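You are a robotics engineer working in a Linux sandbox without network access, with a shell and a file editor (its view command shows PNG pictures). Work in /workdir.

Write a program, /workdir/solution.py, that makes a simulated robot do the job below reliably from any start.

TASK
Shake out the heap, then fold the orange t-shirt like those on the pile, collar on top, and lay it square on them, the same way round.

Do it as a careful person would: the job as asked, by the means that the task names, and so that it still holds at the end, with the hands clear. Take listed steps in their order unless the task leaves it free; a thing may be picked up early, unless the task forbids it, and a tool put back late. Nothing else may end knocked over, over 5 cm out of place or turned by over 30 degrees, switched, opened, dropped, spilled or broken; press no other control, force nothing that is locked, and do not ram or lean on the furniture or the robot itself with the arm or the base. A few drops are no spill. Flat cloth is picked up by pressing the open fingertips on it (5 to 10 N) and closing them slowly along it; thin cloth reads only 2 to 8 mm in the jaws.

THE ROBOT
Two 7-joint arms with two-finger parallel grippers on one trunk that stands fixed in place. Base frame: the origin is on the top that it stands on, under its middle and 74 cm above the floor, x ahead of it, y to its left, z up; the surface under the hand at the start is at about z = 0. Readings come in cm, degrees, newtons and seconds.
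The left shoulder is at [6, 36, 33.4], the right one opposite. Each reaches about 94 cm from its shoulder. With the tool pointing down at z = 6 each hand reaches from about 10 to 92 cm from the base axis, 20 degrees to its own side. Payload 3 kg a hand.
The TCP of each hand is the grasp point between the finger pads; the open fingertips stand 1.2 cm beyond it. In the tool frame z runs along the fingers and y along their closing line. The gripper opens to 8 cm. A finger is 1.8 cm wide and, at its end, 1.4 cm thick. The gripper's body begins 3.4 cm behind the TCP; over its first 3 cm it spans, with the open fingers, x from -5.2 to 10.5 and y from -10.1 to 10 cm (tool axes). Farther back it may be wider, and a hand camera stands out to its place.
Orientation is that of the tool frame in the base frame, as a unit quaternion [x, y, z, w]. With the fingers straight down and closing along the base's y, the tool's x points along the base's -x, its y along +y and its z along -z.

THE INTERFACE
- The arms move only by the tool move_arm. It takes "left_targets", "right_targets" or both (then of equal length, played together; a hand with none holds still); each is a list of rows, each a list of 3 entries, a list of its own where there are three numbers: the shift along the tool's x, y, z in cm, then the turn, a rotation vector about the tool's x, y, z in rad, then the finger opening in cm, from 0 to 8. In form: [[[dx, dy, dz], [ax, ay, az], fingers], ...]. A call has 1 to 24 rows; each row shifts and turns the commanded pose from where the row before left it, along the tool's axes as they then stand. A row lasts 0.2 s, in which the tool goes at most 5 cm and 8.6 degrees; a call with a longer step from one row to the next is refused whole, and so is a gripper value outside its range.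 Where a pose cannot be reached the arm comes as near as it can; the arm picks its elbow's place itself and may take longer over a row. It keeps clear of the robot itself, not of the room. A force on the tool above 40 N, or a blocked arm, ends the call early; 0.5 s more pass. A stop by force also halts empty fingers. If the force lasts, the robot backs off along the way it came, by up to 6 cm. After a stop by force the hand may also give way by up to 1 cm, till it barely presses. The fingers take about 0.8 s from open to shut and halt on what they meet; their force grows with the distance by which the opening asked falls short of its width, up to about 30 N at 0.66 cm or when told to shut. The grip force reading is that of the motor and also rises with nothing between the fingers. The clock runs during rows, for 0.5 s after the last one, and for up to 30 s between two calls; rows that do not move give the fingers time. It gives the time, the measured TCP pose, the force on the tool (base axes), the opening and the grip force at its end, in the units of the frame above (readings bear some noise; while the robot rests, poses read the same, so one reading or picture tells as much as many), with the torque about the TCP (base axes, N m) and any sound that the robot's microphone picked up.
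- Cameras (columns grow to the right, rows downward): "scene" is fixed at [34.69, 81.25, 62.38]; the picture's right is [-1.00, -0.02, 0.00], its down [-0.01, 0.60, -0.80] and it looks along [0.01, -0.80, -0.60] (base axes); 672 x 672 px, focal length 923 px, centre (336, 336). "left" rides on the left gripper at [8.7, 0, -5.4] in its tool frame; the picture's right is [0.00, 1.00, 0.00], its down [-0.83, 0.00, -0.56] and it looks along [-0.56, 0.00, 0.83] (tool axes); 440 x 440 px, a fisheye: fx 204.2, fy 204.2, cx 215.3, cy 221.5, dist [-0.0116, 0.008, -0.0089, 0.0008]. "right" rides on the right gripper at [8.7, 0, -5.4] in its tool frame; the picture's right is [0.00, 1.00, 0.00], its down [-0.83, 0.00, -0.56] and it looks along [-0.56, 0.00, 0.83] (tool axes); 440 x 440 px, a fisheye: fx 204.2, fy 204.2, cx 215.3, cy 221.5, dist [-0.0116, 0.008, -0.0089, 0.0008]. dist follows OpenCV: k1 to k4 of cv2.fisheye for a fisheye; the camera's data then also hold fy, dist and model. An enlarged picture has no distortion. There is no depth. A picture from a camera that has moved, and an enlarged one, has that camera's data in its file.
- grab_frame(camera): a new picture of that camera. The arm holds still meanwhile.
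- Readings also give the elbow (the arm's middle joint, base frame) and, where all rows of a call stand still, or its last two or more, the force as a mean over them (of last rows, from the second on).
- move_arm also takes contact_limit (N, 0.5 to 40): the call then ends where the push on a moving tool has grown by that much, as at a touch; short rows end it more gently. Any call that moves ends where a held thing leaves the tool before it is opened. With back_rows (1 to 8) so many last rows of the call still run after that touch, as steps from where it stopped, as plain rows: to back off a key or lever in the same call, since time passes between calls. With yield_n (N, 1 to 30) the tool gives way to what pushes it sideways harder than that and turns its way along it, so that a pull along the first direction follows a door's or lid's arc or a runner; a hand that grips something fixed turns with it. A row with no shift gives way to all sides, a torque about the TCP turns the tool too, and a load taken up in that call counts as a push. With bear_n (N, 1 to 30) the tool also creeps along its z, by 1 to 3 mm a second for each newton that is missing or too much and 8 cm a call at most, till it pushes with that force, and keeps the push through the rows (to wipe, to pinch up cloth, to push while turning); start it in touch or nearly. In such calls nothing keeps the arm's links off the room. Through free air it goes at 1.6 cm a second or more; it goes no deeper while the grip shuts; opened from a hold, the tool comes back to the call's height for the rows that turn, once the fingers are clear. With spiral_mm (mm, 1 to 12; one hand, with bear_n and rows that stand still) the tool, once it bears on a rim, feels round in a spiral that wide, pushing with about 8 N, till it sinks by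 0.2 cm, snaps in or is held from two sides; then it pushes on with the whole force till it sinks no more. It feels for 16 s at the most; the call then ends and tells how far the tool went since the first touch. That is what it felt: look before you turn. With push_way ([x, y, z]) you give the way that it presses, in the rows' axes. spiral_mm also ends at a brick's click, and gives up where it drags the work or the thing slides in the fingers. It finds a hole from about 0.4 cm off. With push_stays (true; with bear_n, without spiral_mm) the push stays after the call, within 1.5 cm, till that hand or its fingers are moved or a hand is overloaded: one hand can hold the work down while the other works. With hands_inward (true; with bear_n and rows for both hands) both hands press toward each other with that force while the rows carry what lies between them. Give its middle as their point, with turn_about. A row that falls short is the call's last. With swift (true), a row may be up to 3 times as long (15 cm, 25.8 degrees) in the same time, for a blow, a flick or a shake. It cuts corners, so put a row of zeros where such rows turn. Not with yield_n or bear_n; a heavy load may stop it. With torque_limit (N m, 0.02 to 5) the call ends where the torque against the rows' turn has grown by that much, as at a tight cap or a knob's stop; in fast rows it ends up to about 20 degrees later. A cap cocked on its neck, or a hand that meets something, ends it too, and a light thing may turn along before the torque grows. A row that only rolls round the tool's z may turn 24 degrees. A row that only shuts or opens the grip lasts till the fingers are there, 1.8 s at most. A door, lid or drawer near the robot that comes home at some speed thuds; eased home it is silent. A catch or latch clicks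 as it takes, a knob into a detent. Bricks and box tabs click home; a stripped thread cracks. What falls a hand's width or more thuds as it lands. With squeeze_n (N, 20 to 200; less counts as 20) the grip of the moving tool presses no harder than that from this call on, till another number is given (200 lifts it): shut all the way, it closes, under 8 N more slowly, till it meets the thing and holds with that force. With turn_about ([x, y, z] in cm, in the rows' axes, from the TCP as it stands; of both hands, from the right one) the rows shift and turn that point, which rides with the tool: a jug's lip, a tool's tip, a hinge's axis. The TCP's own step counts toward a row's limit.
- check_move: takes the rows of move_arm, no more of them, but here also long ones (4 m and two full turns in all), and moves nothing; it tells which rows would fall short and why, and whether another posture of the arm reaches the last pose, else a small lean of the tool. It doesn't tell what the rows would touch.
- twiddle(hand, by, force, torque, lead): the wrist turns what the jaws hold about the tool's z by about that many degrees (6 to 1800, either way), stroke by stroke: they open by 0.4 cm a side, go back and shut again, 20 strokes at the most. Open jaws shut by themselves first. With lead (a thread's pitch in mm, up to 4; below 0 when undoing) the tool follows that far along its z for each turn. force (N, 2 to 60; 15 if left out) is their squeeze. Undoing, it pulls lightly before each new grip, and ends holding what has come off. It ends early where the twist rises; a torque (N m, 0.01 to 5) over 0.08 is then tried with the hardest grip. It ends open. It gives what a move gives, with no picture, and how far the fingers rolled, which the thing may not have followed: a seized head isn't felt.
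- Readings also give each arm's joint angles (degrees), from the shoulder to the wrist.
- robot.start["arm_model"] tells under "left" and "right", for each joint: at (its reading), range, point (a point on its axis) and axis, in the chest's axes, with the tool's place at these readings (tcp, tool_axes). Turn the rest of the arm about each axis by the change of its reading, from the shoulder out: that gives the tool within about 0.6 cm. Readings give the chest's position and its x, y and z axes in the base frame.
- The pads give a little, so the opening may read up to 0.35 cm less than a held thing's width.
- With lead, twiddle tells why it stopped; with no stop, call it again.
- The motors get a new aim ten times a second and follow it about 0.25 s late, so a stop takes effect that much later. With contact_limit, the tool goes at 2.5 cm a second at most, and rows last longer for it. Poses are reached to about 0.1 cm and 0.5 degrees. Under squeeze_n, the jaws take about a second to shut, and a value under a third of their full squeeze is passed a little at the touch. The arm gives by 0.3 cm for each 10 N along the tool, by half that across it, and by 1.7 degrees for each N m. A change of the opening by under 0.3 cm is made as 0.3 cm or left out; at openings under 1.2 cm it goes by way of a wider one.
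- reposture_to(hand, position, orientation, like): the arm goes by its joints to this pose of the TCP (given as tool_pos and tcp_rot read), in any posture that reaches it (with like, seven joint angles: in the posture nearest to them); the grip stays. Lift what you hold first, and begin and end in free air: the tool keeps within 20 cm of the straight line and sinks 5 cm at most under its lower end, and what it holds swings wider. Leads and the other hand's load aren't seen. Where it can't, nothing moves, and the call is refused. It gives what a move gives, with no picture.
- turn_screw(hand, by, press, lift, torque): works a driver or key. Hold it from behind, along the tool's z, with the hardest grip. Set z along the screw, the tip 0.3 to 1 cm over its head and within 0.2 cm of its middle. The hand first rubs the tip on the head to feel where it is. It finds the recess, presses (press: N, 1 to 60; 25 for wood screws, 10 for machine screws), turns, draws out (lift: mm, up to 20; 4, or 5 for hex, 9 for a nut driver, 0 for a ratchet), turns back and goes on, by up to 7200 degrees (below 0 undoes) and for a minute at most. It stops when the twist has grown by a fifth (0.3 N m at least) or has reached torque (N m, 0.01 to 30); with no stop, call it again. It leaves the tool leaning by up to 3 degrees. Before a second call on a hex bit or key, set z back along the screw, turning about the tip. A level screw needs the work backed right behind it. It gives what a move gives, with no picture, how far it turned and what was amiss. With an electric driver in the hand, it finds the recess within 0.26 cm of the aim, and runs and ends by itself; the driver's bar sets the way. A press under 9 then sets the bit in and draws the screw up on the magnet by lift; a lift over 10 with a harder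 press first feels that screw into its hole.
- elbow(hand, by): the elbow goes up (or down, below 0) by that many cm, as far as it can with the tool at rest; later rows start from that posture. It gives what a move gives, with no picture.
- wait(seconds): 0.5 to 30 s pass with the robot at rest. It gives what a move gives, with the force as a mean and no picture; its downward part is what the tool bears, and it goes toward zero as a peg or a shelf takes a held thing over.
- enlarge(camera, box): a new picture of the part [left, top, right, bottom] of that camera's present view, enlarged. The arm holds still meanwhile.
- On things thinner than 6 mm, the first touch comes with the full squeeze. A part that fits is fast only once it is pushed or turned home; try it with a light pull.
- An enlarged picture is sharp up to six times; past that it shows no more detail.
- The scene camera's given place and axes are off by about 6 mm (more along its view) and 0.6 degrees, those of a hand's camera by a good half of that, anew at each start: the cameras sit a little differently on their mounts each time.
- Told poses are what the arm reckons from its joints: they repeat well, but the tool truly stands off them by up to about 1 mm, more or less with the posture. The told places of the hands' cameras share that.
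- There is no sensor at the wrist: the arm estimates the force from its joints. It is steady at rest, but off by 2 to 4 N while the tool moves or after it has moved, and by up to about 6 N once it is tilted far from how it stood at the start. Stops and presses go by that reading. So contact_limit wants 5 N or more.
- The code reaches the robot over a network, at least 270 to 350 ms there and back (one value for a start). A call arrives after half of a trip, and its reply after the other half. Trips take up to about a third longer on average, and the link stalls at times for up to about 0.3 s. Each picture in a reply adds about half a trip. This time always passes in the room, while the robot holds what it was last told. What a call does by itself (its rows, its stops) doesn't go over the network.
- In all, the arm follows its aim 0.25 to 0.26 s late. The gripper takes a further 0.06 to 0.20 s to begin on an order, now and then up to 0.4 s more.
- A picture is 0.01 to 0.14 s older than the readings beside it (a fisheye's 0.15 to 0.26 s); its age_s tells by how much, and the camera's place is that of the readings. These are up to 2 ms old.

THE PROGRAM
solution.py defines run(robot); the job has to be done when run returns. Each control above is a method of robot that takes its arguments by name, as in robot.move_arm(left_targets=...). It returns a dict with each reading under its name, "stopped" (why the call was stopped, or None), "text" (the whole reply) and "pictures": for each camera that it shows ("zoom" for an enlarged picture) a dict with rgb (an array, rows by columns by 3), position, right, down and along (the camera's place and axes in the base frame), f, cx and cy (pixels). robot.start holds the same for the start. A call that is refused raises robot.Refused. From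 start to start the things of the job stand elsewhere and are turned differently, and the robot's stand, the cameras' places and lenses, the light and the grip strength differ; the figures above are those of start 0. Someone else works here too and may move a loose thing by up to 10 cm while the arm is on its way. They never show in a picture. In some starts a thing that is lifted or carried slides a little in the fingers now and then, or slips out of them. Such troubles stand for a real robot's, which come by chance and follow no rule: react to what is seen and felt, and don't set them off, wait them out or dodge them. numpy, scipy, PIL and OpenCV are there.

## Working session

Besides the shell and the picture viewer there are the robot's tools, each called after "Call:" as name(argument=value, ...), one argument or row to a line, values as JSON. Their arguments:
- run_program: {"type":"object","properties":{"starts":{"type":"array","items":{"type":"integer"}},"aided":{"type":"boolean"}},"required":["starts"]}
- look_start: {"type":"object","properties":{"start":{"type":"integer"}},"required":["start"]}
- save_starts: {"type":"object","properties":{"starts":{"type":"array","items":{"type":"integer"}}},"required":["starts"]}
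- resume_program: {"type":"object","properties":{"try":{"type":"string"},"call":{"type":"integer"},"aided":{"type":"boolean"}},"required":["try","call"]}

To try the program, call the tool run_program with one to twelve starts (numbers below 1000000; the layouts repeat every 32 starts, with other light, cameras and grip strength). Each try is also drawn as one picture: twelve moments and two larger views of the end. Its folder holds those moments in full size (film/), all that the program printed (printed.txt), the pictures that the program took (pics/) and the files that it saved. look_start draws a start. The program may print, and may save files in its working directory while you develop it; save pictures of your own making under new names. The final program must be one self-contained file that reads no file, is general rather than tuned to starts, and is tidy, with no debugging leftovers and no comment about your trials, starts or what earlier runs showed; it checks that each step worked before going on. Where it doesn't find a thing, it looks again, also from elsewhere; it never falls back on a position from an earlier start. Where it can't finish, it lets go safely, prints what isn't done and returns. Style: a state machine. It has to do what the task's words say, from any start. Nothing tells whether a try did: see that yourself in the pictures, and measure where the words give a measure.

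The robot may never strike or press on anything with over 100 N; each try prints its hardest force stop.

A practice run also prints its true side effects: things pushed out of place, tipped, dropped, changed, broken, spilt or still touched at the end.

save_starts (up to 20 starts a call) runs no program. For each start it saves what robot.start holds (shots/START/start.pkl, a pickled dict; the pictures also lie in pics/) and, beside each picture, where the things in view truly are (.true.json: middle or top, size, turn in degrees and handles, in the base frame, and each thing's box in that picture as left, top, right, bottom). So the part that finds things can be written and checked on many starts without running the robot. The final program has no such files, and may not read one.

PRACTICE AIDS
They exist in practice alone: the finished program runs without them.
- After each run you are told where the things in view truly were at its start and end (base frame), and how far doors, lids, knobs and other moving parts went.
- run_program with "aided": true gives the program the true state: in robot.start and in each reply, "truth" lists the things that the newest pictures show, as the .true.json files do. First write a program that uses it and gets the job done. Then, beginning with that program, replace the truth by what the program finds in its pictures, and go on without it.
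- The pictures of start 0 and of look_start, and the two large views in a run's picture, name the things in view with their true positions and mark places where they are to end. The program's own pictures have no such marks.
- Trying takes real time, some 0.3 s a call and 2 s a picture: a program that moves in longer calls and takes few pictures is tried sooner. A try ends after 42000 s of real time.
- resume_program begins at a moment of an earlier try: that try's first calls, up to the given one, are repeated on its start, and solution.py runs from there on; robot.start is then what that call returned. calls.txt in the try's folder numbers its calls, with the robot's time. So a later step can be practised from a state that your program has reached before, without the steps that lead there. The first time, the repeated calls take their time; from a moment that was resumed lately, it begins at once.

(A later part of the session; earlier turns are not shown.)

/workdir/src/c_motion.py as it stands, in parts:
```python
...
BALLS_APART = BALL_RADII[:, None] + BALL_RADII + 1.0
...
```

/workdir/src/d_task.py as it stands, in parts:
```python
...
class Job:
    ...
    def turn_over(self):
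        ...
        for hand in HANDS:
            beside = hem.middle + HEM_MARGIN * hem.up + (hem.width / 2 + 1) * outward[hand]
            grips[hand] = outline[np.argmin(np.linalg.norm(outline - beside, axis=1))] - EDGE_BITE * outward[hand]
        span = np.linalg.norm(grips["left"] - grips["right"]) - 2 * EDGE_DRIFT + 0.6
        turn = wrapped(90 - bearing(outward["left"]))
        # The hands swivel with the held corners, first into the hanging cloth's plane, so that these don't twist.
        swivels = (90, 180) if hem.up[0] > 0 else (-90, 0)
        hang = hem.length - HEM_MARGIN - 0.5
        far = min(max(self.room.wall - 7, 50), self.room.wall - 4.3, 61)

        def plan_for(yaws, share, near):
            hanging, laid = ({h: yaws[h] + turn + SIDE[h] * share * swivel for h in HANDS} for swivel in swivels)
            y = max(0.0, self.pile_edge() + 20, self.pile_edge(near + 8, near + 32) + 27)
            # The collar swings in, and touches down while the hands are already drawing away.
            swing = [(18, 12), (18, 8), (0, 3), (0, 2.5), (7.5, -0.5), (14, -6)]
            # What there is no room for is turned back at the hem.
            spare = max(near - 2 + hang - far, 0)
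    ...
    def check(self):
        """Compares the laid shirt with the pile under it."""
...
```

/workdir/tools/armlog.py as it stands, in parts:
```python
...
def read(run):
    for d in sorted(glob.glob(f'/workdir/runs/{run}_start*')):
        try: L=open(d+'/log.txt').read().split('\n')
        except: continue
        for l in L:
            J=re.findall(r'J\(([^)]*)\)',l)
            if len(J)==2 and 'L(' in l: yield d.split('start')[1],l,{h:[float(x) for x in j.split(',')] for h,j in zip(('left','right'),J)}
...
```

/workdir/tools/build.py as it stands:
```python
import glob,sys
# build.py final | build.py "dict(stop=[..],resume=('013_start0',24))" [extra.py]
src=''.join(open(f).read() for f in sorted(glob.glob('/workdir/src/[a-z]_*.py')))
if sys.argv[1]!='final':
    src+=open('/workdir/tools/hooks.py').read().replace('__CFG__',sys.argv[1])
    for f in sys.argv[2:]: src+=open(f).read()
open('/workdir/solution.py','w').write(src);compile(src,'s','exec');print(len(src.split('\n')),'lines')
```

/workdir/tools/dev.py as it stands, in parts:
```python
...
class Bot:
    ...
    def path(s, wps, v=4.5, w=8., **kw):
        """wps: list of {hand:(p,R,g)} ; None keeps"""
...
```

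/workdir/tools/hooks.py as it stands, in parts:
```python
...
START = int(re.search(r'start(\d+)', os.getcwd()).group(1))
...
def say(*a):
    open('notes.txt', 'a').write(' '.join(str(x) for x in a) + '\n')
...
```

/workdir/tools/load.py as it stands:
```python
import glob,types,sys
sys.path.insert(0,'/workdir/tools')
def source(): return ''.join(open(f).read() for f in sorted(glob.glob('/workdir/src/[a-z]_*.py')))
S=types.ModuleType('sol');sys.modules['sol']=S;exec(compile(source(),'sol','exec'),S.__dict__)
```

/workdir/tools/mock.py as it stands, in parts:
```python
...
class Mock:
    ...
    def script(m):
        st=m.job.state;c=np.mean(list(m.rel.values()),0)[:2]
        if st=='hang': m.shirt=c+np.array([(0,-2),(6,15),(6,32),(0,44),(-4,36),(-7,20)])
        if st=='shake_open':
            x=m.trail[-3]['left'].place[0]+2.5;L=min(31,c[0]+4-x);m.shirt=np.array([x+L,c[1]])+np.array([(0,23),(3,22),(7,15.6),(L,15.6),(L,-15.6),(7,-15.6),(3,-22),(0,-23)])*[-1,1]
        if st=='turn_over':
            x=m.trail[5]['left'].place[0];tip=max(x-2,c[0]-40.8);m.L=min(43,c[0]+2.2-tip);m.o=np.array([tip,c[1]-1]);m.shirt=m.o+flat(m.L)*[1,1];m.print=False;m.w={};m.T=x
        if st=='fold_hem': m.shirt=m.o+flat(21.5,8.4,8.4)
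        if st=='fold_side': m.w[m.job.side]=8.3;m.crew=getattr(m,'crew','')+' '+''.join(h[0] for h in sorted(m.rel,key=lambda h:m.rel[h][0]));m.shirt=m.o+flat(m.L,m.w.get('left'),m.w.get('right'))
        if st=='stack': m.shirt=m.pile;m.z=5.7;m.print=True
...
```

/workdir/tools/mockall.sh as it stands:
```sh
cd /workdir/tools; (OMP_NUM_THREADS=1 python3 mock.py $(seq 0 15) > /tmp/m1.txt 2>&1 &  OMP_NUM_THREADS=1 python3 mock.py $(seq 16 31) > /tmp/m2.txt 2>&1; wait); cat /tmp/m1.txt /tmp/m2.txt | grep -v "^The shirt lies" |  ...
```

```bash
cd /workdir && sed -i 's/far = min(max(self.room.wall - 7, 50), self.room.wall - 4.3, 61)/far = min(max(self.room.wall - 9, 49), self.room.wall - 4.3, 60)/' src/d_task.py && python3 - <<'EOF'
s=open('tools/mock.py').read()
s=s.replace("if st=='fold_hem': m.shirt=","if st=='fold_hem': m.crew+=' g%.1f'%(np.mean([p[0] for s_,k,h,p,R in m.log if s_==st and k=='pin'])-m.o[0]);m.shirt=")
open('tools/mock.py','w').write(s)
EOF
bash tools/mockall.sh 360
```

```text
0 wall 65 ['stack', 'check'] 16 T 9.0 top 15,1 L 43  rl lr g40.2 rows 568 calls 75 cpu 17 | _hem.pin.r(10,-25) _hem.rel.l(20,10) _hem.rel.r(30,-30) tack.pin.r(10,-25) tack.rel.r(25,-20)
1 wall 65 ['stack', 'check'] 16 T 9.0 top 15,-1 L 43  rl lr g40.2 rows 568 calls 75 cpu 17 | _hem.pin.r(10,-25) _hem.rel.l(20,10) _hem.rel.r(30,-30) tack.pin.r(15,-25) tack.rel.l(20,15) tack.rel.r(25,-30)
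2 wall 65 ['stack', 'check'] 16 T 9.0 top 15,-1 L 43  rl lr g40.2 rows 580 calls 76 cpu 17 | hang.pin.l(10,-20) _hem.pin.r(10,-25) _hem.rel.l(20,10) _hem.rel.r(30,-30) tack.pin.r(15,-25) tack.rel.r(30,5)
3 wall 75 ['stack', 'check'] 16 T 11.2 top 19,1 L 43  rl lr g40.3 rows 582 calls 76 cpu 19 | _hem.pin.r(15,-20) _hem.rel.l(20,10) _hem.rel.r(30,-25) tack.pin.r(15,-25)
4 wall 70 ['stack', 'check'] 16 T 11.2 top 19,0 L 43  rl lr g40.2 rows 574 calls 75 cpu 19 | _hem.pin.r(10,-25) _hem.rel.l(20,10) _hem.rel.r(20,-30) tack.pin.r(15,-25)
5 wall 65 ['stack', 'check'] 16 T 9.0 top 15,-1 L 43  rl lr g40.1 rows 568 calls 75 cpu 18 | _hem.pin.r(10,-25) _hem.rel.l(20,10) _hem.rel.r(30,-30) tack.pin.r(15,-25) tack.rel.r(15,-20)
6 wall 75 ['stack', 'check'] 16 T 11.2 top 19,-1 L 43  rl lr g40.3 rows 582 calls 75 cpu 18 | _hem.pin.r(15,-20) _hem.rel.l(20,10) _hem.rel.r(30,-25) tack.pin.r(15,-25) tack.rel.l(20,25)
7 wall 65 ['stack', 'check'] 16 T 9.0 top 15,3 L 43  rl lr g40.1 rows 584 calls 75 cpu 16 | _hem.pin.r(10,-25) _hem.rel.l(25,15) _hem.rel.r(30,-30) tack.pin.r(15,-25) tack.rel.r(15,-20)
8 wall 70 ['stack', 'check'] 16 T 11.2 top 19,3 L 43  rl lr g40.1 rows 584 calls 76 cpu 16 | _hem.rel.l(20,20) _hem.rel.r(20,-30) tack.pin.r(15,-25) tack.rel.l(30,25) tack.rel.r(25,-20)
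9 wall 55 ['stack', 'check'] 16 T 9.0 top 8,-1 L 43  rl lr g37.1 rows 588 calls 76 cpu 17 | hang.pin.l(20,-10) _hem.pin.r(10,-25) _hem.rel.l(25,10) _hem.rel.r(30,-30) tack.pin.r(15,-30) tack.rel.l(30,20) tack.rel.r(-20,-15)
10 wall 60 ['stack', 'check'] 16 T 9.0 top 10,2 L 43  rl lr g40.1 rows 581 calls 76 cpu 18 | _hem.pin.r(10,-25) _hem.rel.l(25,10) _hem.rel.r(30,-30) tack.pin.r(15,-25) tack.rel.l(15,40) tack.rel.r(25,20)
11 wall 50 ['stack', 'check'] 16 T 9.0 top 7,-1 L 41  rl lr g33.2 rows 632 calls 77 cpu 16 | hang.pin.l(10,-20) open.pin.l(0,-25) open.rel.l(-10,-20) open.rel.r(-10,20) over.rel.l(-20,-20) over.rel.r(-20,10) side.pin.r(-25,10) _hem.pin.r(10,-25) _hem.rel.l(25,10) _hem.rel.r(30,-30) tack.pin.r(15,-30) tack.rel.l(20,10) tack.rel.r(15,-40)
12 wall 75 ['stack', 'check'] 16 T 11.2 top 19,-1 L 43  rl lr g40.3 rows 584 calls 75 cpu 18 | _hem.pin.r(15,-20) _hem.rel.l(20,10) _hem.rel.r(30,-25) tack.pin.r(15,-25) tack.rel.l(-15,25)
13 wall 65 ['stack', 'check'] 16 T 9.0 top 15,1 L 43  rl lr g40.1 rows 564 calls 75 cpu 15 | _hem.pin.r(10,-25) _hem.rel.l(20,10) _hem.rel.r(30,-30) tack.pin.r(10,-25) tack.rel.r(20,-15)
14 wall 75 ['stack', 'check'] 16 T 11.2 top 19,11 L 43  rl lr g40.3 rows 585 calls 75 cpu 16 | open.pin.l(0,-25) _hem.pin.r(20,-30) _hem.rel.l(25,10) _hem.rel.r(25,-35) tack.pin.l(10,25) tack.pin.r(10,-30) tack.rel.r(25,-20)
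15 wall 75 ['stack', 'check'] 16 T 11.2 top 19,-1 L 43  rl lr g40.3 rows 583 calls 76 cpu 18 | _hem.pin.r(15,-20) _hem.rel.l(20,10) _hem.rel.r(30,-25) tack.pin.r(15,-25) tack.rel.l(15,20)
16 wall 70 ['stack', 'check'] 16 T 11.2 top 19,12 L 43  rl rl g40.0 rows 614 calls 77 cpu 16 | open.pin.l(0,-25) _hem.rel.l(25,15) tack.pin.l(10,25)
17 wall 65 ['stack', 'check'] 16 T 9.0 top 15,-1 L 43  rl lr g40.2 rows 578 calls 76 cpu 17 | _hem.pin.r(10,-25) _hem.rel.l(20,10) _hem.rel.r(30,-30) tack.pin.r(15,-25) tack.rel.r(20,-25)
18 wall 55 ['stack', 'check'] 16 T 9.0 top 8,6 L 43  rl lr g35.7 rows 666 calls 79 cpu 16 | open.pin.l(0,-25) open.rel.l(-10,-20) side.rel.r(-5,25) _hem.pin.l(10,20) _hem.rel.l(30,10) tack.pin.r(0,-25) tack.rel.r(35,-5)
19 wall 65 ['stack', 'check'] 16 T 9.0 top 15,-1 L 43  rl lr g40.0 rows 577 calls 75 cpu 18 | _hem.pin.r(10,-25) _hem.rel.l(20,10) _hem.rel.r(30,-30) tack.pin.r(15,-25)
20 wall 65 ['stack', 'check'] 16 T 9.0 top 15,-1 L 43  rl lr g40.1 rows 576 calls 75 cpu 19 | _hem.pin.r(10,-25) _hem.rel.l(20,10) _hem.rel.r(30,-30) tack.pin.r(15,-25) tack.rel.l(15,20)
21 wall 65 ['stack', 'check'] 16 T 9.0 top 15,4 L 43  rl lr g40.1 rows 570 calls 75 cpu 18 | _hem.pin.r(10,-25) _hem.rel.l(20,10) _hem.rel.r(30,-30) tack.pin.r(15,-25) tack.rel.l(25,15) tack.rel.r(30,-15)
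22 wall 75 ['stack', 'check'] 16 T 11.2 top 19,-1 L 43  rl lr g40.3 rows 582 calls 75 cpu 19 | _hem.pin.r(15,-20) _hem.rel.l(20,10) _hem.rel.r(30,-25) tack.pin.r(15,-25)
23 wall 75 ['stack', 'check'] 16 T 11.2 top 19,-1 L 43  rl lr g40.3 rows 577 calls 75 cpu 17 | _hem.pin.r(15,-20) _hem.rel.l(20,10) _hem.rel.r(30,-25) tack.pin.r(15,-25) tack.rel.r(20,-15)
24 wall 75 ['stack', 'check'] 16 T 11.2 top 19,2 L 43  rl lr g40.3 rows 583 calls 76 cpu 16 | _hem.pin.r(15,-20) _hem.rel.l(20,10) _hem.rel.r(25,-30) tack.pin.r(15,-25) tack.rel.r(20,-25)
25 wall 65 ['stack', 'check'] 16 T 9.0 top 15,2 L 43  rl lr g40.0 rows 578 calls 76 cpu 17 | _hem.pin.r(10,-25) _hem.rel.l(20,10) _hem.rel.r(30,-30) tack.pin.r(15,-25) tack.rel.r(15,-20)
26 wall 65 ['stack', 'check'] 16 T 9.0 top 15,-1 L 43  rl lr g40.1 rows 570 calls 75 cpu 18 | _hem.pin.r(10,-25) _hem.rel.l(20,10) _hem.rel.r(30,-30) tack.pin.r(15,-25) tack.rel.r(20,-30)
27 wall 75 ['stack', 'check'] 16 T 11.2 top 19,-1 L 43  rl lr g40.5 rows 578 calls 75 cpu 18 | _hem.pin.r(15,-20) _hem.rel.l(20,10) _hem.rel.r(30,-25) tack.pin.r(15,-25) tack.rel.l(10,20)
28 wall 75 ['stack', 'check'] 16 T 11.2 top 19,2 L 43  rl lr g40.3 rows 581 calls 76 cpu 18 | _hem.pin.r(15,-20) _hem.rel.l(20,10) _hem.rel.r(25,-30) tack.pin.r(15,-25)
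29 wall 50 ['stack', 'check'] 16 T 9.0 top 7,-1 L 41  rl lr g33.2 rows 624 calls 76 cpu 15 | hang.pin.l(15,-20) open.pin.l(0,-25) open.rel.l(-10,-20) open.rel.r(-10,20) over.rel.l(-20,-20) over.rel.r(-20,10) side.pin.r(-25,10) side.rel.r(-20,15) _hem.pin.r(10,-25) _hem.rel.l(25,10) _hem.rel.r(30,-30) tack.pin.r(15,-30) tack.rel.l(10,20) tack.rel.r(30,-10)
30 wall 55 ['stack', 'check'] 16 T 9.0 top 8,14 L 43  l rl g38.4 rows 586 calls 75 cpu 15 | open.pin.l(0,-30) open.rel.l(-10,-20) over.pin.l(25,-5) side.pin.l(45,0) side.rel.l(20,-10) _hem.rel.l(45,10) _hem.rel.r(20,-25) tack.pin.r(0,-25) tack.rel.r(40,-20)
31 wall 75 ['stack', 'check'] 16 T 11.2 top 19,1 L 43  rl lr g40.2 rows 585 calls 76 cpu 17 | _hem.pin.r(15,-20) _hem.rel.l(20,10) _hem.rel.r(25,-30) tack.pin.r(15,-25)
```

```bash
cd /workdir && cat > tools/x_var.py <<'EOF'
RELAY_HIDDEN = START in (386, 391, 406)
LOOSE = START in (384, 387, 391, 393, 398, 413)
say('variant relay', RELAY_HIDDEN, 'loose', LOOSE)
def setup(job, spy):
    inner = job.stack
    def stack():
        if LOOSE and not job.troubles: BALLS_APART[21, 21] -= 5
        try: return inner()
        finally: BALLS_APART[21, 21] = 11.4
    job.stack = stack
EOF
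python3 tools/build.py "dict(stop=[],limit={'hang':1,'recover':4,'shake_open':3,'stack':2,'fold_side':5},real=5400)" tools/x_var.py && python3 -c "
import sys;sys.path.insert(0,'tools')
from load import S
print(S.BALL_RADII, S.BALLS_APART[21,21])"
```

```text
1397 lines
[-2.   3.3  5.2  5.5  5.   3.3  3.3  3.3  3.3  1.2  1.2  1.2  1.2  2.2
  1.3  1.8  2.2  4.   7.   6.   5.   5.2  6. ] 11.4
```

Call:
run_program(
  starts=[384,386,387,389,391,393,394,395,398,400,406,413],
  aided=true,
)

```text
start 384: the program ran to its end; ended at 109 s after 42 calls; force stops 0; side effects: none; picture: runs/026_start384/film.png
truly, at the start (base frame, cm): orange t-shirt middle [42.1, 31.9, 3.2], its own corners (two of the hem, then the upper outer ends) [[34.2, 28.2, 0.2], [40.9, 31.9, 0.1], [49.0, 23.3, 0.1], [34.6, 37.5, 0.1]], the middle of its top edge [51.4, 31.3, 0.2], 21% lying open
truly, at the end (base frame, cm): orange t-shirt middle [51.4, 9.9, 1.2], its own corners (two of the hem, then the upper outer ends) [[37.5, 25.4, 0.6], [63.1, 22.7, 0.2], [64.0, 1.0, 0.1], [42.7, 13.0, 3.7]], the middle of its top edge [60.0, 10.2, 0.6], 40% lying open; folded teal t-shirt middle [34.3, -35.7, 3.1], turned -80.0 degrees; folded white t-shirt middle [34.2, -34.7, 1.0], turned -83.0 degrees
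turn_over: a pinch came up empty
survey@0 inspect@5 hang@8 inspect@16 turn_over@19 inspect_sides@28 turn_over@34 recover@37 inspect_sides@39 hang@42 t 107.6 real 1801

start 386: the program ran to its end; ended at 303 s after 109 calls; force stops 0; side effects: none; picture: runs/026_start386/film.png
truly, at the start (base frame, cm): orange t-shirt middle [39.1, 34.7, 3.2], its own corners (two of the hem, then the upper outer ends) [[30.4, 36.1, 0.2], [38.0, 35.4, 0.1], [40.0, 23.8, 0.1], [36.1, 43.6, 0.1]], the middle of its top edge [46.4, 29.0, 0.2], 21% lying open
truly, at the end (base frame, cm): orange t-shirt middle [33.4, 2.8, 1.6], its own corners (two of the hem, then the upper outer ends) [[31.8, 3.4, 3.1], [34.4, 1.9, 4.4], [30.4, 8.3, 1.8], [32.4, 0.0, 1.1]], the middle of its top edge [21.3, 0.5, 0.2], 25% lying open; folded teal t-shirt middle [39.4, -37.8, 3.1], turned -66.0 degrees; folded white t-shirt middle [39.1, -37.6, 1.0], turned -69.0 degrees
turn_over: a pinch came up empty
fold_hem: a pinch came up empty
stack: a pinch came up empty
stack: a pinch came up empty
survey@0 inspect@5 hang@8 inspect@15 shake_open@18 inspect@25 turn_over@28 recover@32 inspect@34 turn_over@38 inspect_sides@47 fold_side@50 inspect_sides@55 fold_side@58 inspect_sides@63 fold_hem@67 recover@70 inspect_sides@72 fold_hem@75 inspect_packet@81 stack@88 recover@91 inspect_packet@93 stack@98 recover@101 inspect_packet@103 stack@109 t 302.3 real 4631

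start 387: the program ran to its end; ended at 211 s after 76 calls; force stops 0; side effects: none; picture: runs/026_start387/film.png
truly, at the start (base frame, cm): orange t-shirt middle [50.8, 26.2, 3.2], its own corners (two of the hem, then the upper outer ends) [[42.8, 22.7, 0.2], [49.6, 26.2, 0.1], [57.5, 17.4, 0.1], [43.6, 32.1, 0.1]], the middle of its top edge [60.1, 25.3, 0.2], 21% lying open
truly, at the end (base frame, cm): orange t-shirt middle [50.8, -36.4, 5.7], its own corners (two of the hem, then the upper outer ends) [[60.2, -29.1, 4.4], [56.4, -42.2, 4.3], [55.3, -34.6, 5.2], [52.2, -38.7, 6.8]], the middle of its top edge [63.9, -38.3, 4.3], 30% lying open; folded teal t-shirt middle [52.4, -36.4, 3.1], turned -103.0 degrees; folded white t-shirt middle [52.3, -36.3, 1.0], turned -105.0 degrees; flowerpot middle [53.0, -64.5, 4.5], turned 180.0 degrees
The shirt lies folded on the pile.
survey@0 inspect@5 hang@8 inspect@15 shake_open@18 inspect@25 turn_over@28 inspect_sides@37 fold_side@41 inspect_sides@46 fold_side@49 inspect_sides@54 fold_hem@57 inspect_packet@62 stack@67 check@73 t 209.5 real 3866

start 389: the program ran to its end; ended at 218 s after 78 calls; force stops 0; side effects: none; picture: runs/026_start389/film.png
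truly, at the start (base frame, cm): orange t-shirt middle [33.2, 31.4, 3.2], its own corners (two of the hem, then the upper outer ends) [[25.0, 28.4, 0.2], [32.0, 31.5, 0.1], [39.3, 22.3, 0.1], [26.3, 37.7, 0.1]], the middle of its top edge [42.4, 30.0, 0.2], 20% lying open
truly, at the end (base frame, cm): orange t-shirt middle [35.2, -44.0, 5.8], its own corners (two of the hem, then the upper outer ends) [[42.7, -37.8, 4.4], [41.4, -50.6, 4.7], [37.5, -41.2, 4.8], [37.2, -48.1, 6.6]], the middle of its top edge [46.9, -46.6, 4.3], 27% lying open; folded teal t-shirt middle [37.4, -44.1, 3.1], turned -99.0 degrees; folded white t-shirt middle [37.3, -44.3, 1.0], turned -101.0 degrees; flowerpot middle [43.0, -64.5, 4.5], turned 180.0 degrees; yellow peg middle [30.5, -60.5, 0.8], turned -10.0 degrees
The shirt lies folded on the pile.
survey@0 inspect@6 hang@9 inspect@17 shake_open@20 inspect@27 turn_over@30 inspect_sides@39 fold_side@42 inspect_sides@47 fold_side@50 inspect_sides@55 fold_hem@58 inspect_packet@63 stack@68 check@74 t 216.4 real 4372

start 391: the program ran to its end; ended at 265 s after 93 calls; force stops 0; side effects: none; picture: runs/026_start391/film.png
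truly, at the start (base frame, cm): orange t-shirt middle [44.9, 46.2, 3.2], its own corners (two of the hem, then the upper outer ends) [[36.1, 45.4, 0.2], [43.7, 46.6, 0.1], [48.4, 35.8, 0.1], [39.8, 54.0, 0.1]], the middle of its top edge [53.4, 42.5, 0.2], 21% lying open
truly, at the end (base frame, cm): orange t-shirt middle [40.6, -33.9, 5.8], its own corners (two of the hem, then the upper outer ends) [[53.5, -29.0, 5.6], [41.5, -40.5, 4.9], [41.9, -32.3, 5.2], [47.0, -34.6, 5.6]], the middle of its top edge [50.9, -38.7, 4.3], 28% lying open; folded teal t-shirt middle [42.3, -34.1, 3.1], turned -104.0 degrees; folded white t-shirt middle [42.2, -33.9, 1.0], turned -106.0 degrees; flowerpot middle [43.0, -54.5, 4.5], turned 180.0 degrees; yellow peg middle [30.5, -50.5, 0.8], turned -10.0 degrees
The shirt lies folded on the pile.
survey@0 inspect@7 hang@10 inspect@18 shake_open@21 inspect@28 shake_open@31 inspect@38 turn_over@41 inspect_sides@50 fold_side@53 inspect_sides@59 fold_side@62 inspect_sides@67 fold_hem@70 inspect_packet@76 stack@83 check@89 t 264.1 real 4775

start 393: the program ran to its end; ended at 211 s after 81 calls; force stops 0; side effects: none; picture: runs/026_start393/film.png
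truly, at the start (base frame, cm): orange t-shirt middle [30.5, 31.9, 3.2], its own corners (two of the hem, then the upper outer ends) [[22.9, 27.6, 0.2], [29.3, 31.8, 0.1], [38.0, 23.9, 0.1], [22.6, 37.0, 0.1]], the middle of its top edge [39.8, 32.0, 0.2], 21% lying open
truly, at the end (base frame, cm): orange t-shirt middle [36.6, -2.5, 0.6], its own corners (two of the hem, then the upper outer ends) [[51.7, 7.0, 2.9], [48.0, -15.2, 0.6], [29.6, -20.8, 0.4], [28.7, 19.2, 1.9]], the middle of its top edge [16.9, -2.4, 0.2], 79% lying open; folded teal t-shirt middle [30.9, -42.1, 3.1], turned -70.0 degrees; folded white t-shirt middle [30.6, -41.6, 1.0], turned -72.0 degrees
fold_side: a pinch came up empty
fold_side: a hand did not get to its place
fold_side: the left hand has no room for its next move
fold_side: the left hand has no room for its next move
survey@0 inspect@5 hang@8 inspect@16 shake_open@20 inspect@27 shake_open@30 inspect@37 turn_over@40 inspect_sides@49 fold_side@52 recover@56 inspect_sides@58 fold_side@63 recover@69 inspect_sides@72 fold_side@76 recover@77 inspect_sides@77 fold_side@79 recover@79 inspect_sides@79 hang@81 t 207.9 real 3462

start 394: the program ran to its end; ended at 234 s after 86 calls; force stops 0; side effects: none; picture: runs/026_start394/film.png
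truly, at the start (base frame, cm): orange t-shirt middle [31.2, 38.5, 3.2], its own corners (two of the hem, then the upper outer ends) [[22.8, 35.8, 0.2], [29.9, 38.6, 0.1], [37.0, 29.2, 0.1], [24.5, 45.0, 0.1]], the middle of its top edge [40.3, 36.8, 0.2], 20% lying open
truly, at the end (base frame, cm): orange t-shirt middle [34.2, -35.5, 5.3], its own corners (two of the hem, then the upper outer ends) [[39.7, -26.1, 4.2], [41.8, -45.4, 3.6], [37.0, -30.9, 5.3], [39.7, -33.7, 5.4]], the middle of its top edge [43.2, -28.1, 1.0], 32% lying open; folded teal t-shirt middle [33.1, -36.6, 3.1], turned -71.0 degrees; folded white t-shirt middle [32.9, -36.0, 1.0], turned -74.0 degrees; flowerpot middle [38.0, -59.5, 4.5], turned 180.0 degrees; yellow peg middle [25.5, -55.5, 0.8], turned -10.0 degrees; pink peg middle [26.0, -62.5, 0.8], turned 10.0 degrees
stack: a hand did not get to its place
recover: a hand did not get to its place
recover: a hand did not get to its place
recover: a hand did not get to its place
check: a hand did not get to its place
survey@0 inspect@6 hang@9 inspect@17 shake_open@20 inspect@27 turn_over@30 inspect_sides@39 fold_side@42 inspect_sides@48 fold_side@51 inspect_sides@56 fold_hem@59 inspect_packet@64 stack@70 recover@76 recover@78 recover@80 recover@82 check@82 recover@86 t 234.0 real 4443

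start 395: the program ran to its end; ended at 257 s after 97 calls; force stops 2, the hardest at 56 N; side effects: none; picture: runs/026_start395/film.png
truly, at the start (base frame, cm): orange t-shirt middle [30.1, 30.4, 3.2], its own corners (two of the hem, then the upper outer ends) [[21.6, 32.3, 0.2], [29.1, 31.1, 0.1], [30.3, 19.4, 0.1], [27.7, 39.4, 0.1]], the middle of its top edge [37.1, 24.3, 0.2], 21% lying open
truly, at the end (base frame, cm): orange t-shirt middle [32.0, -0.3, 1.0], its own corners (two of the hem, then the upper outer ends) [[48.9, 10.6, 0.9], [46.1, -9.9, 2.3], [24.6, 3.2, 1.9], [24.3, -3.2, 1.2]], the middle of its top edge [12.8, -0.6, 0.2], 46% lying open; folded teal t-shirt middle [28.6, -42.2, 3.1], turned -117.0 degrees; folded white t-shirt middle [28.5, -41.3, 1.0], turned -120.0 degrees
shake_open: a pinch came up empty
fold_side: a pinch came up empty
fold_side: stopped in row 19 (right hand): the force on the tool passed its limit at 49 N (the readings are from after the stop) (hand on the other arm); the commanded pose is now the measured one
fold_side: stopped in row 18 (left hand): the force on the tool passed its limit at 56 N (the readings are from after the stop) (hand on the other arm); the commanded pose is now the measured one
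survey@0 inspect@5 hang@8 inspect@16 shake_open@20 inspect@27 shake_open@30 recover@33 inspect@35 shake_open@39 inspect@46 turn_over@50 inspect_sides@59 fold_side@62 recover@66 inspect_sides@68 fold_side@71 recover@72 inspect_sides@72 fold_side@75 recover@76 inspect_sides@76 fold_side@79 inspect_sides@85 fold_side@89 inspect_sides@94 fold_side@97 t 255.6 real 3951

start 398: the program ran to its end; ended at 254 s after 84 calls; force stops 0; side effects: none; picture: runs/026_start398/film.png
truly, at the start (base frame, cm): orange t-shirt middle [52.2, 40.0, 3.2], its own corners (two of the hem, then the upper outer ends) [[43.6, 38.2, 0.2], [51.0, 40.2, 0.1], [57.0, 30.1, 0.1], [46.3, 47.2, 0.1]], the middle of its top edge [61.1, 37.3, 0.2], 21% lying open
truly, at the end (base frame, cm): orange t-shirt middle [39.2, -28.7, 6.0], its own corners (two of the hem, then the upper outer ends) [[47.0, -27.5, 4.9], [34.7, -35.8, 4.8], [42.0, -32.0, 4.2], [43.9, -29.9, 5.8]], the middle of its top edge [51.1, -37.3, 3.3], 30% lying open; folded teal t-shirt middle [41.0, -29.4, 3.1], turned -122.0 degrees; folded white t-shirt middle [40.9, -28.6, 1.0], turned -124.0 degrees; flowerpot middle [53.0, -54.5, 4.5], turned 180.0 degrees; yellow peg middle [40.5, -50.5, 0.8], turned -10.0 degrees
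The shirt lies folded on the pile.
survey@0 inspect@5 hang@8 inspect@15 shake_open@19 inspect@28 turn_over@32 inspect_sides@41 fold_side@45 inspect_sides@50 fold_side@53 inspect_sides@58 fold_hem@61 inspect_packet@67 stack@75 check@81 t 252.8 real 4457

start 400: the program ran to its end; ended at 223 s after 78 calls; force stops 0; side effects: none; picture: runs/026_start400/film.png
truly, at the start (base frame, cm): orange t-shirt middle [40.4, 46.8, 3.2], its own corners (two of the hem, then the upper outer ends) [[31.6, 46.8, 0.2], [39.2, 47.3, 0.1], [43.0, 36.2, 0.1], [36.0, 55.1, 0.1]], the middle of its top edge [48.5, 42.4, 0.2], 21% lying open; folded teal t-shirt middle [49.1, -26.2, 3.1], turned -105.0 degrees; folded white t-shirt middle [48.9, -25.8, 1.0], turned -108.0 degrees
truly, at the end (base frame, cm): orange t-shirt middle [46.6, -25.3, 5.6], its own corners (two of the hem, then the upper outer ends) [[58.9, -18.7, 4.4], [53.0, -37.4, 6.1], [48.9, -22.9, 4.7], [49.1, -29.1, 5.1]], the middle of its top edge [56.8, -27.8, 4.5], 27% lying open; folded teal t-shirt middle [49.1, -26.2, 3.1], turned -105.0 degrees; folded white t-shirt middle [48.9, -25.8, 1.0], turned -108.0 degrees; flowerpot middle [48.0, -49.5, 4.5], turned 180.0 degrees
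survey@0 inspect@5 hang@8 inspect@15 shake_open@18 inspect@25 turn_over@28 inspect_sides@37 fold_side@41 inspect_sides@46 fold_side@49 inspect_sides@54 fold_hem@58 inspect_packet@63 stack@68 check@75 hang@78 t 221.6 real 4209

start 406: the program ran to its end; ended at 232 s after 80 calls; force stops 0; side effects: none; picture: runs/026_start406/film.png
truly, at the start (base frame, cm): orange t-shirt middle [47.1, 34.4, 3.2], its own corners (two of the hem, then the upper outer ends) [[39.9, 29.4, 0.2], [45.9, 34.1, 0.1], [55.3, 27.1, 0.1], [38.8, 38.7, 0.1]], the middle of its top edge [56.3, 35.3, 0.2], 21% lying open
truly, at the end (base frame, cm): orange t-shirt middle [54.0, -41.0, 6.0], its own corners (two of the hem, then the upper outer ends) [[59.7, -33.0, 4.3], [64.0, -46.0, 4.3], [56.9, -37.2, 4.7], [55.9, -45.4, 7.0]], the middle of its top edge [65.8, -41.1, 4.3], 27% lying open; folded teal t-shirt middle [55.2, -39.3, 3.1], turned -83.0 degrees; folded white t-shirt middle [55.2, -38.6, 1.0], turned -85.0 degrees; flowerpot middle [53.0, -64.5, 4.5], turned 180.0 degrees
survey@0 inspect@6 hang@9 inspect@16 shake_open@19 inspect@26 turn_over@29 inspect_sides@38 fold_side@42 inspect_sides@47 fold_side@50 inspect_sides@55 fold_hem@58 inspect_packet@63 stack@69 check@75 hang@80 t 230.7 real 4167

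start 413: the program ran to its end; ended at 196 s after 69 calls; force stops 1, the hardest at 48 N; side effects: none; picture: runs/026_start413/film.png
truly, at the start (base frame, cm): orange t-shirt middle [28.1, 33.0, 3.2], its own corners (two of the hem, then the upper outer ends) [[19.4, 32.9, 0.2], [27.0, 33.5, 0.1], [30.9, 22.4, 0.1], [23.7, 41.3, 0.1]], the middle of its top edge [36.3, 28.7, 0.2], 21% lying open
truly, at the end (base frame, cm): orange t-shirt middle [37.5, 0.8, 1.6], its own corners (two of the hem, then the upper outer ends) [[40.3, 5.6, 2.7], [48.2, -8.7, 1.3], [33.6, -15.6, 0.6], [35.0, 9.5, 0.9]], the middle of its top edge [36.7, 1.3, 0.2], 35% lying open; folded teal t-shirt middle [33.2, -42.5, 3.1], turned -99.0 degrees; folded white t-shirt middle [33.0, -42.7, 1.0], turned -102.0 degrees
survey@0 inspect@5 hang@8 inspect@16 shake_open@20 inspect@27 shake_open@30 inspect@37 turn_over@41 inspect_sides@50 turn_over@54 inspect_sides@63 hang@69 t 194.3 real 3285
```

```bash
cd /workdir && python3 tools/final.py 026 s=13 per=4
```

```text
(832, 1560, 3)
```

View /workdir/viz/a.png

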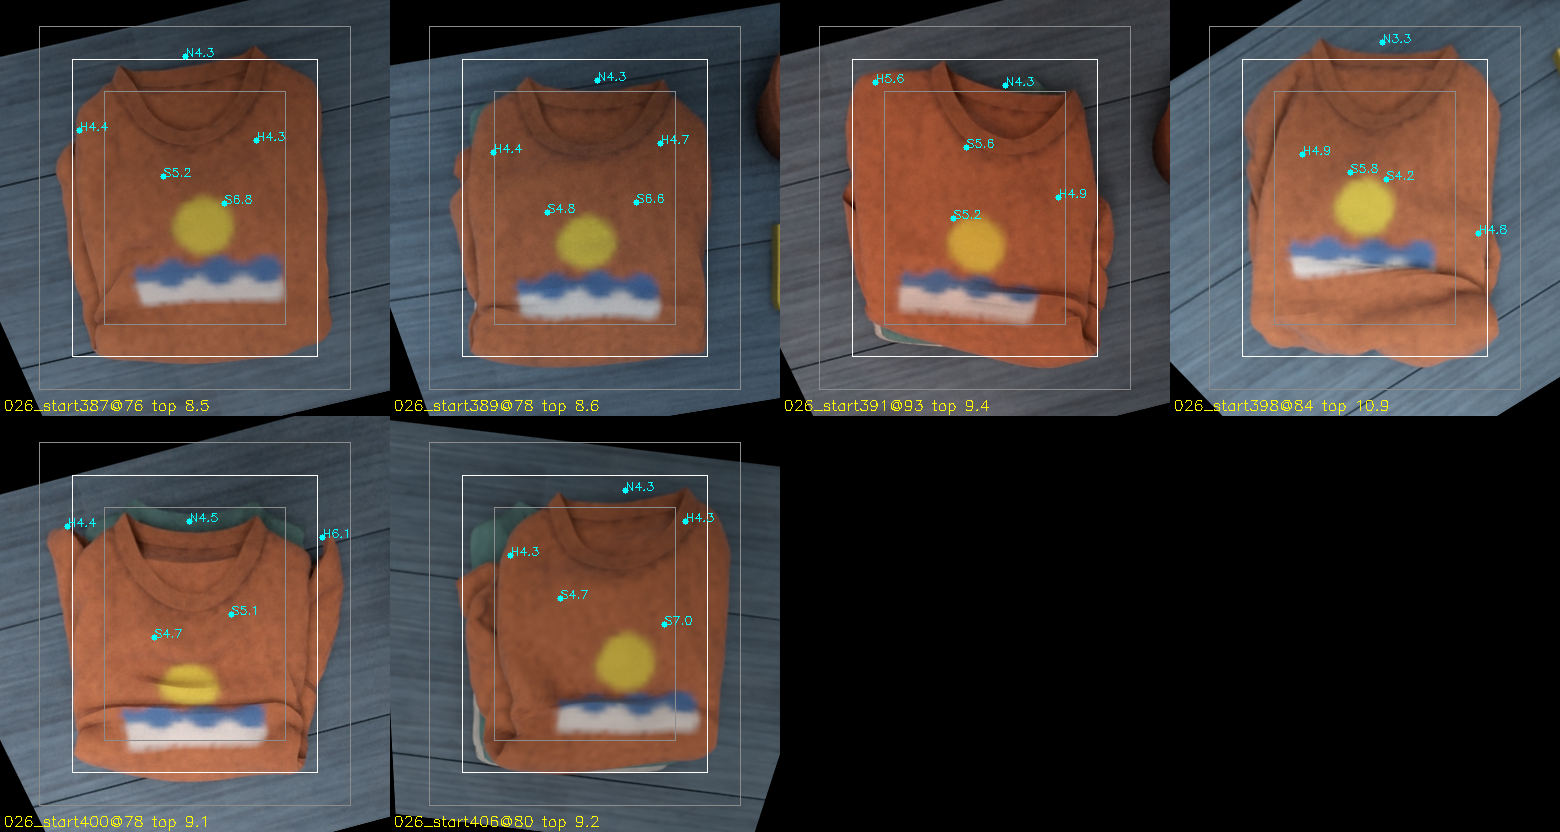

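```bash
cd /workdir && python3 tools/rows.py 026 387 389 391 398 400 406 s=5.2 box=10,68,-27,40 tags=inspect_sides,inspect_packet per=5 grid=0
```

```text
(1806, 1392, 3)
```

View /workdir/viz/a.png

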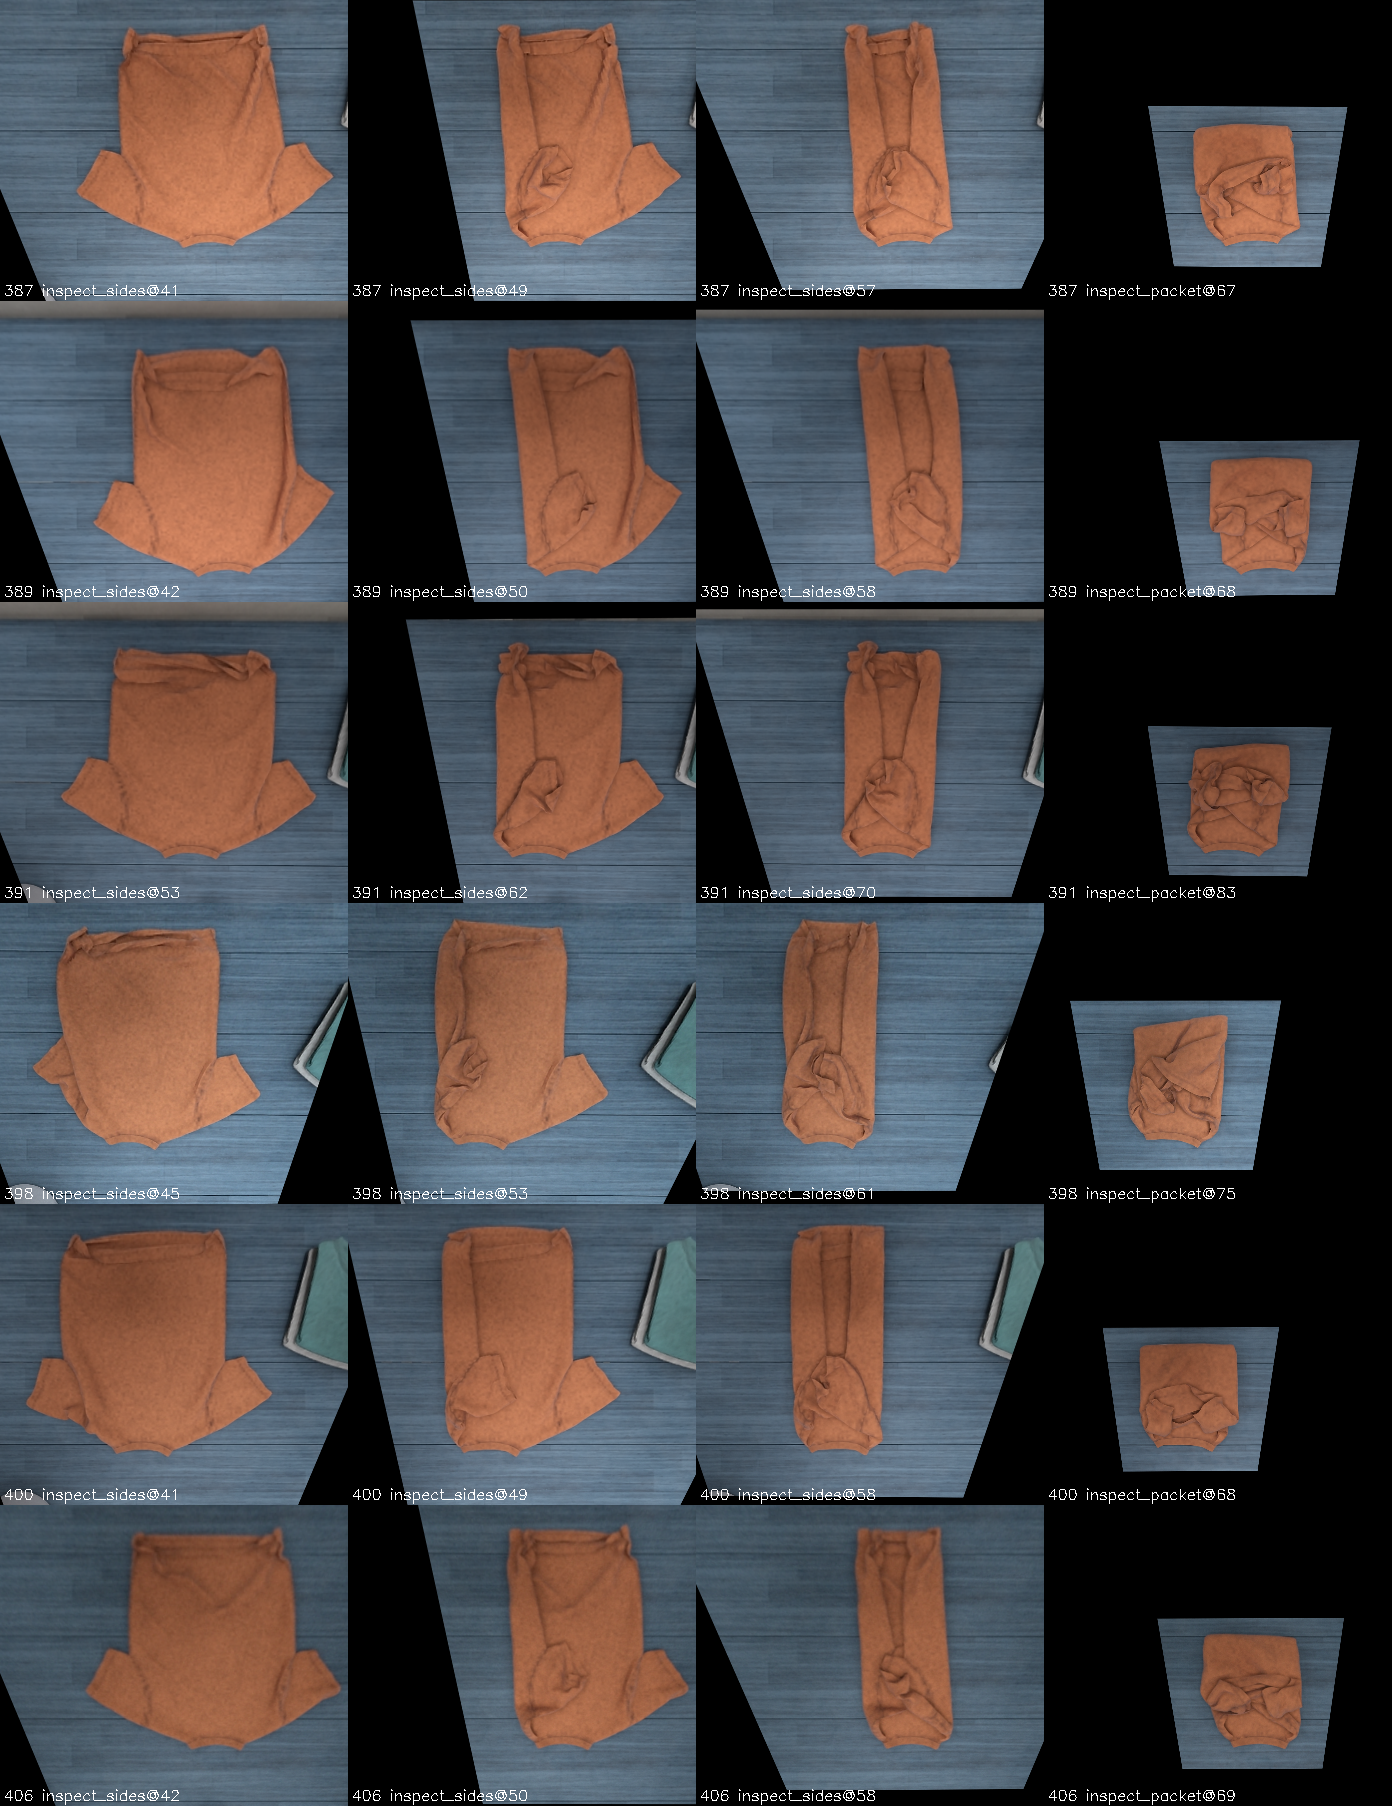

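```bash
cd /workdir && python3 tools/rows.py 026 384 386 393 394 395 413 s=3.3 box=2,68,-30,38 tags=inspect,inspect_sides,inspect_packet per=9 grid=0
```

```text
(1302, 2016, 3)
```

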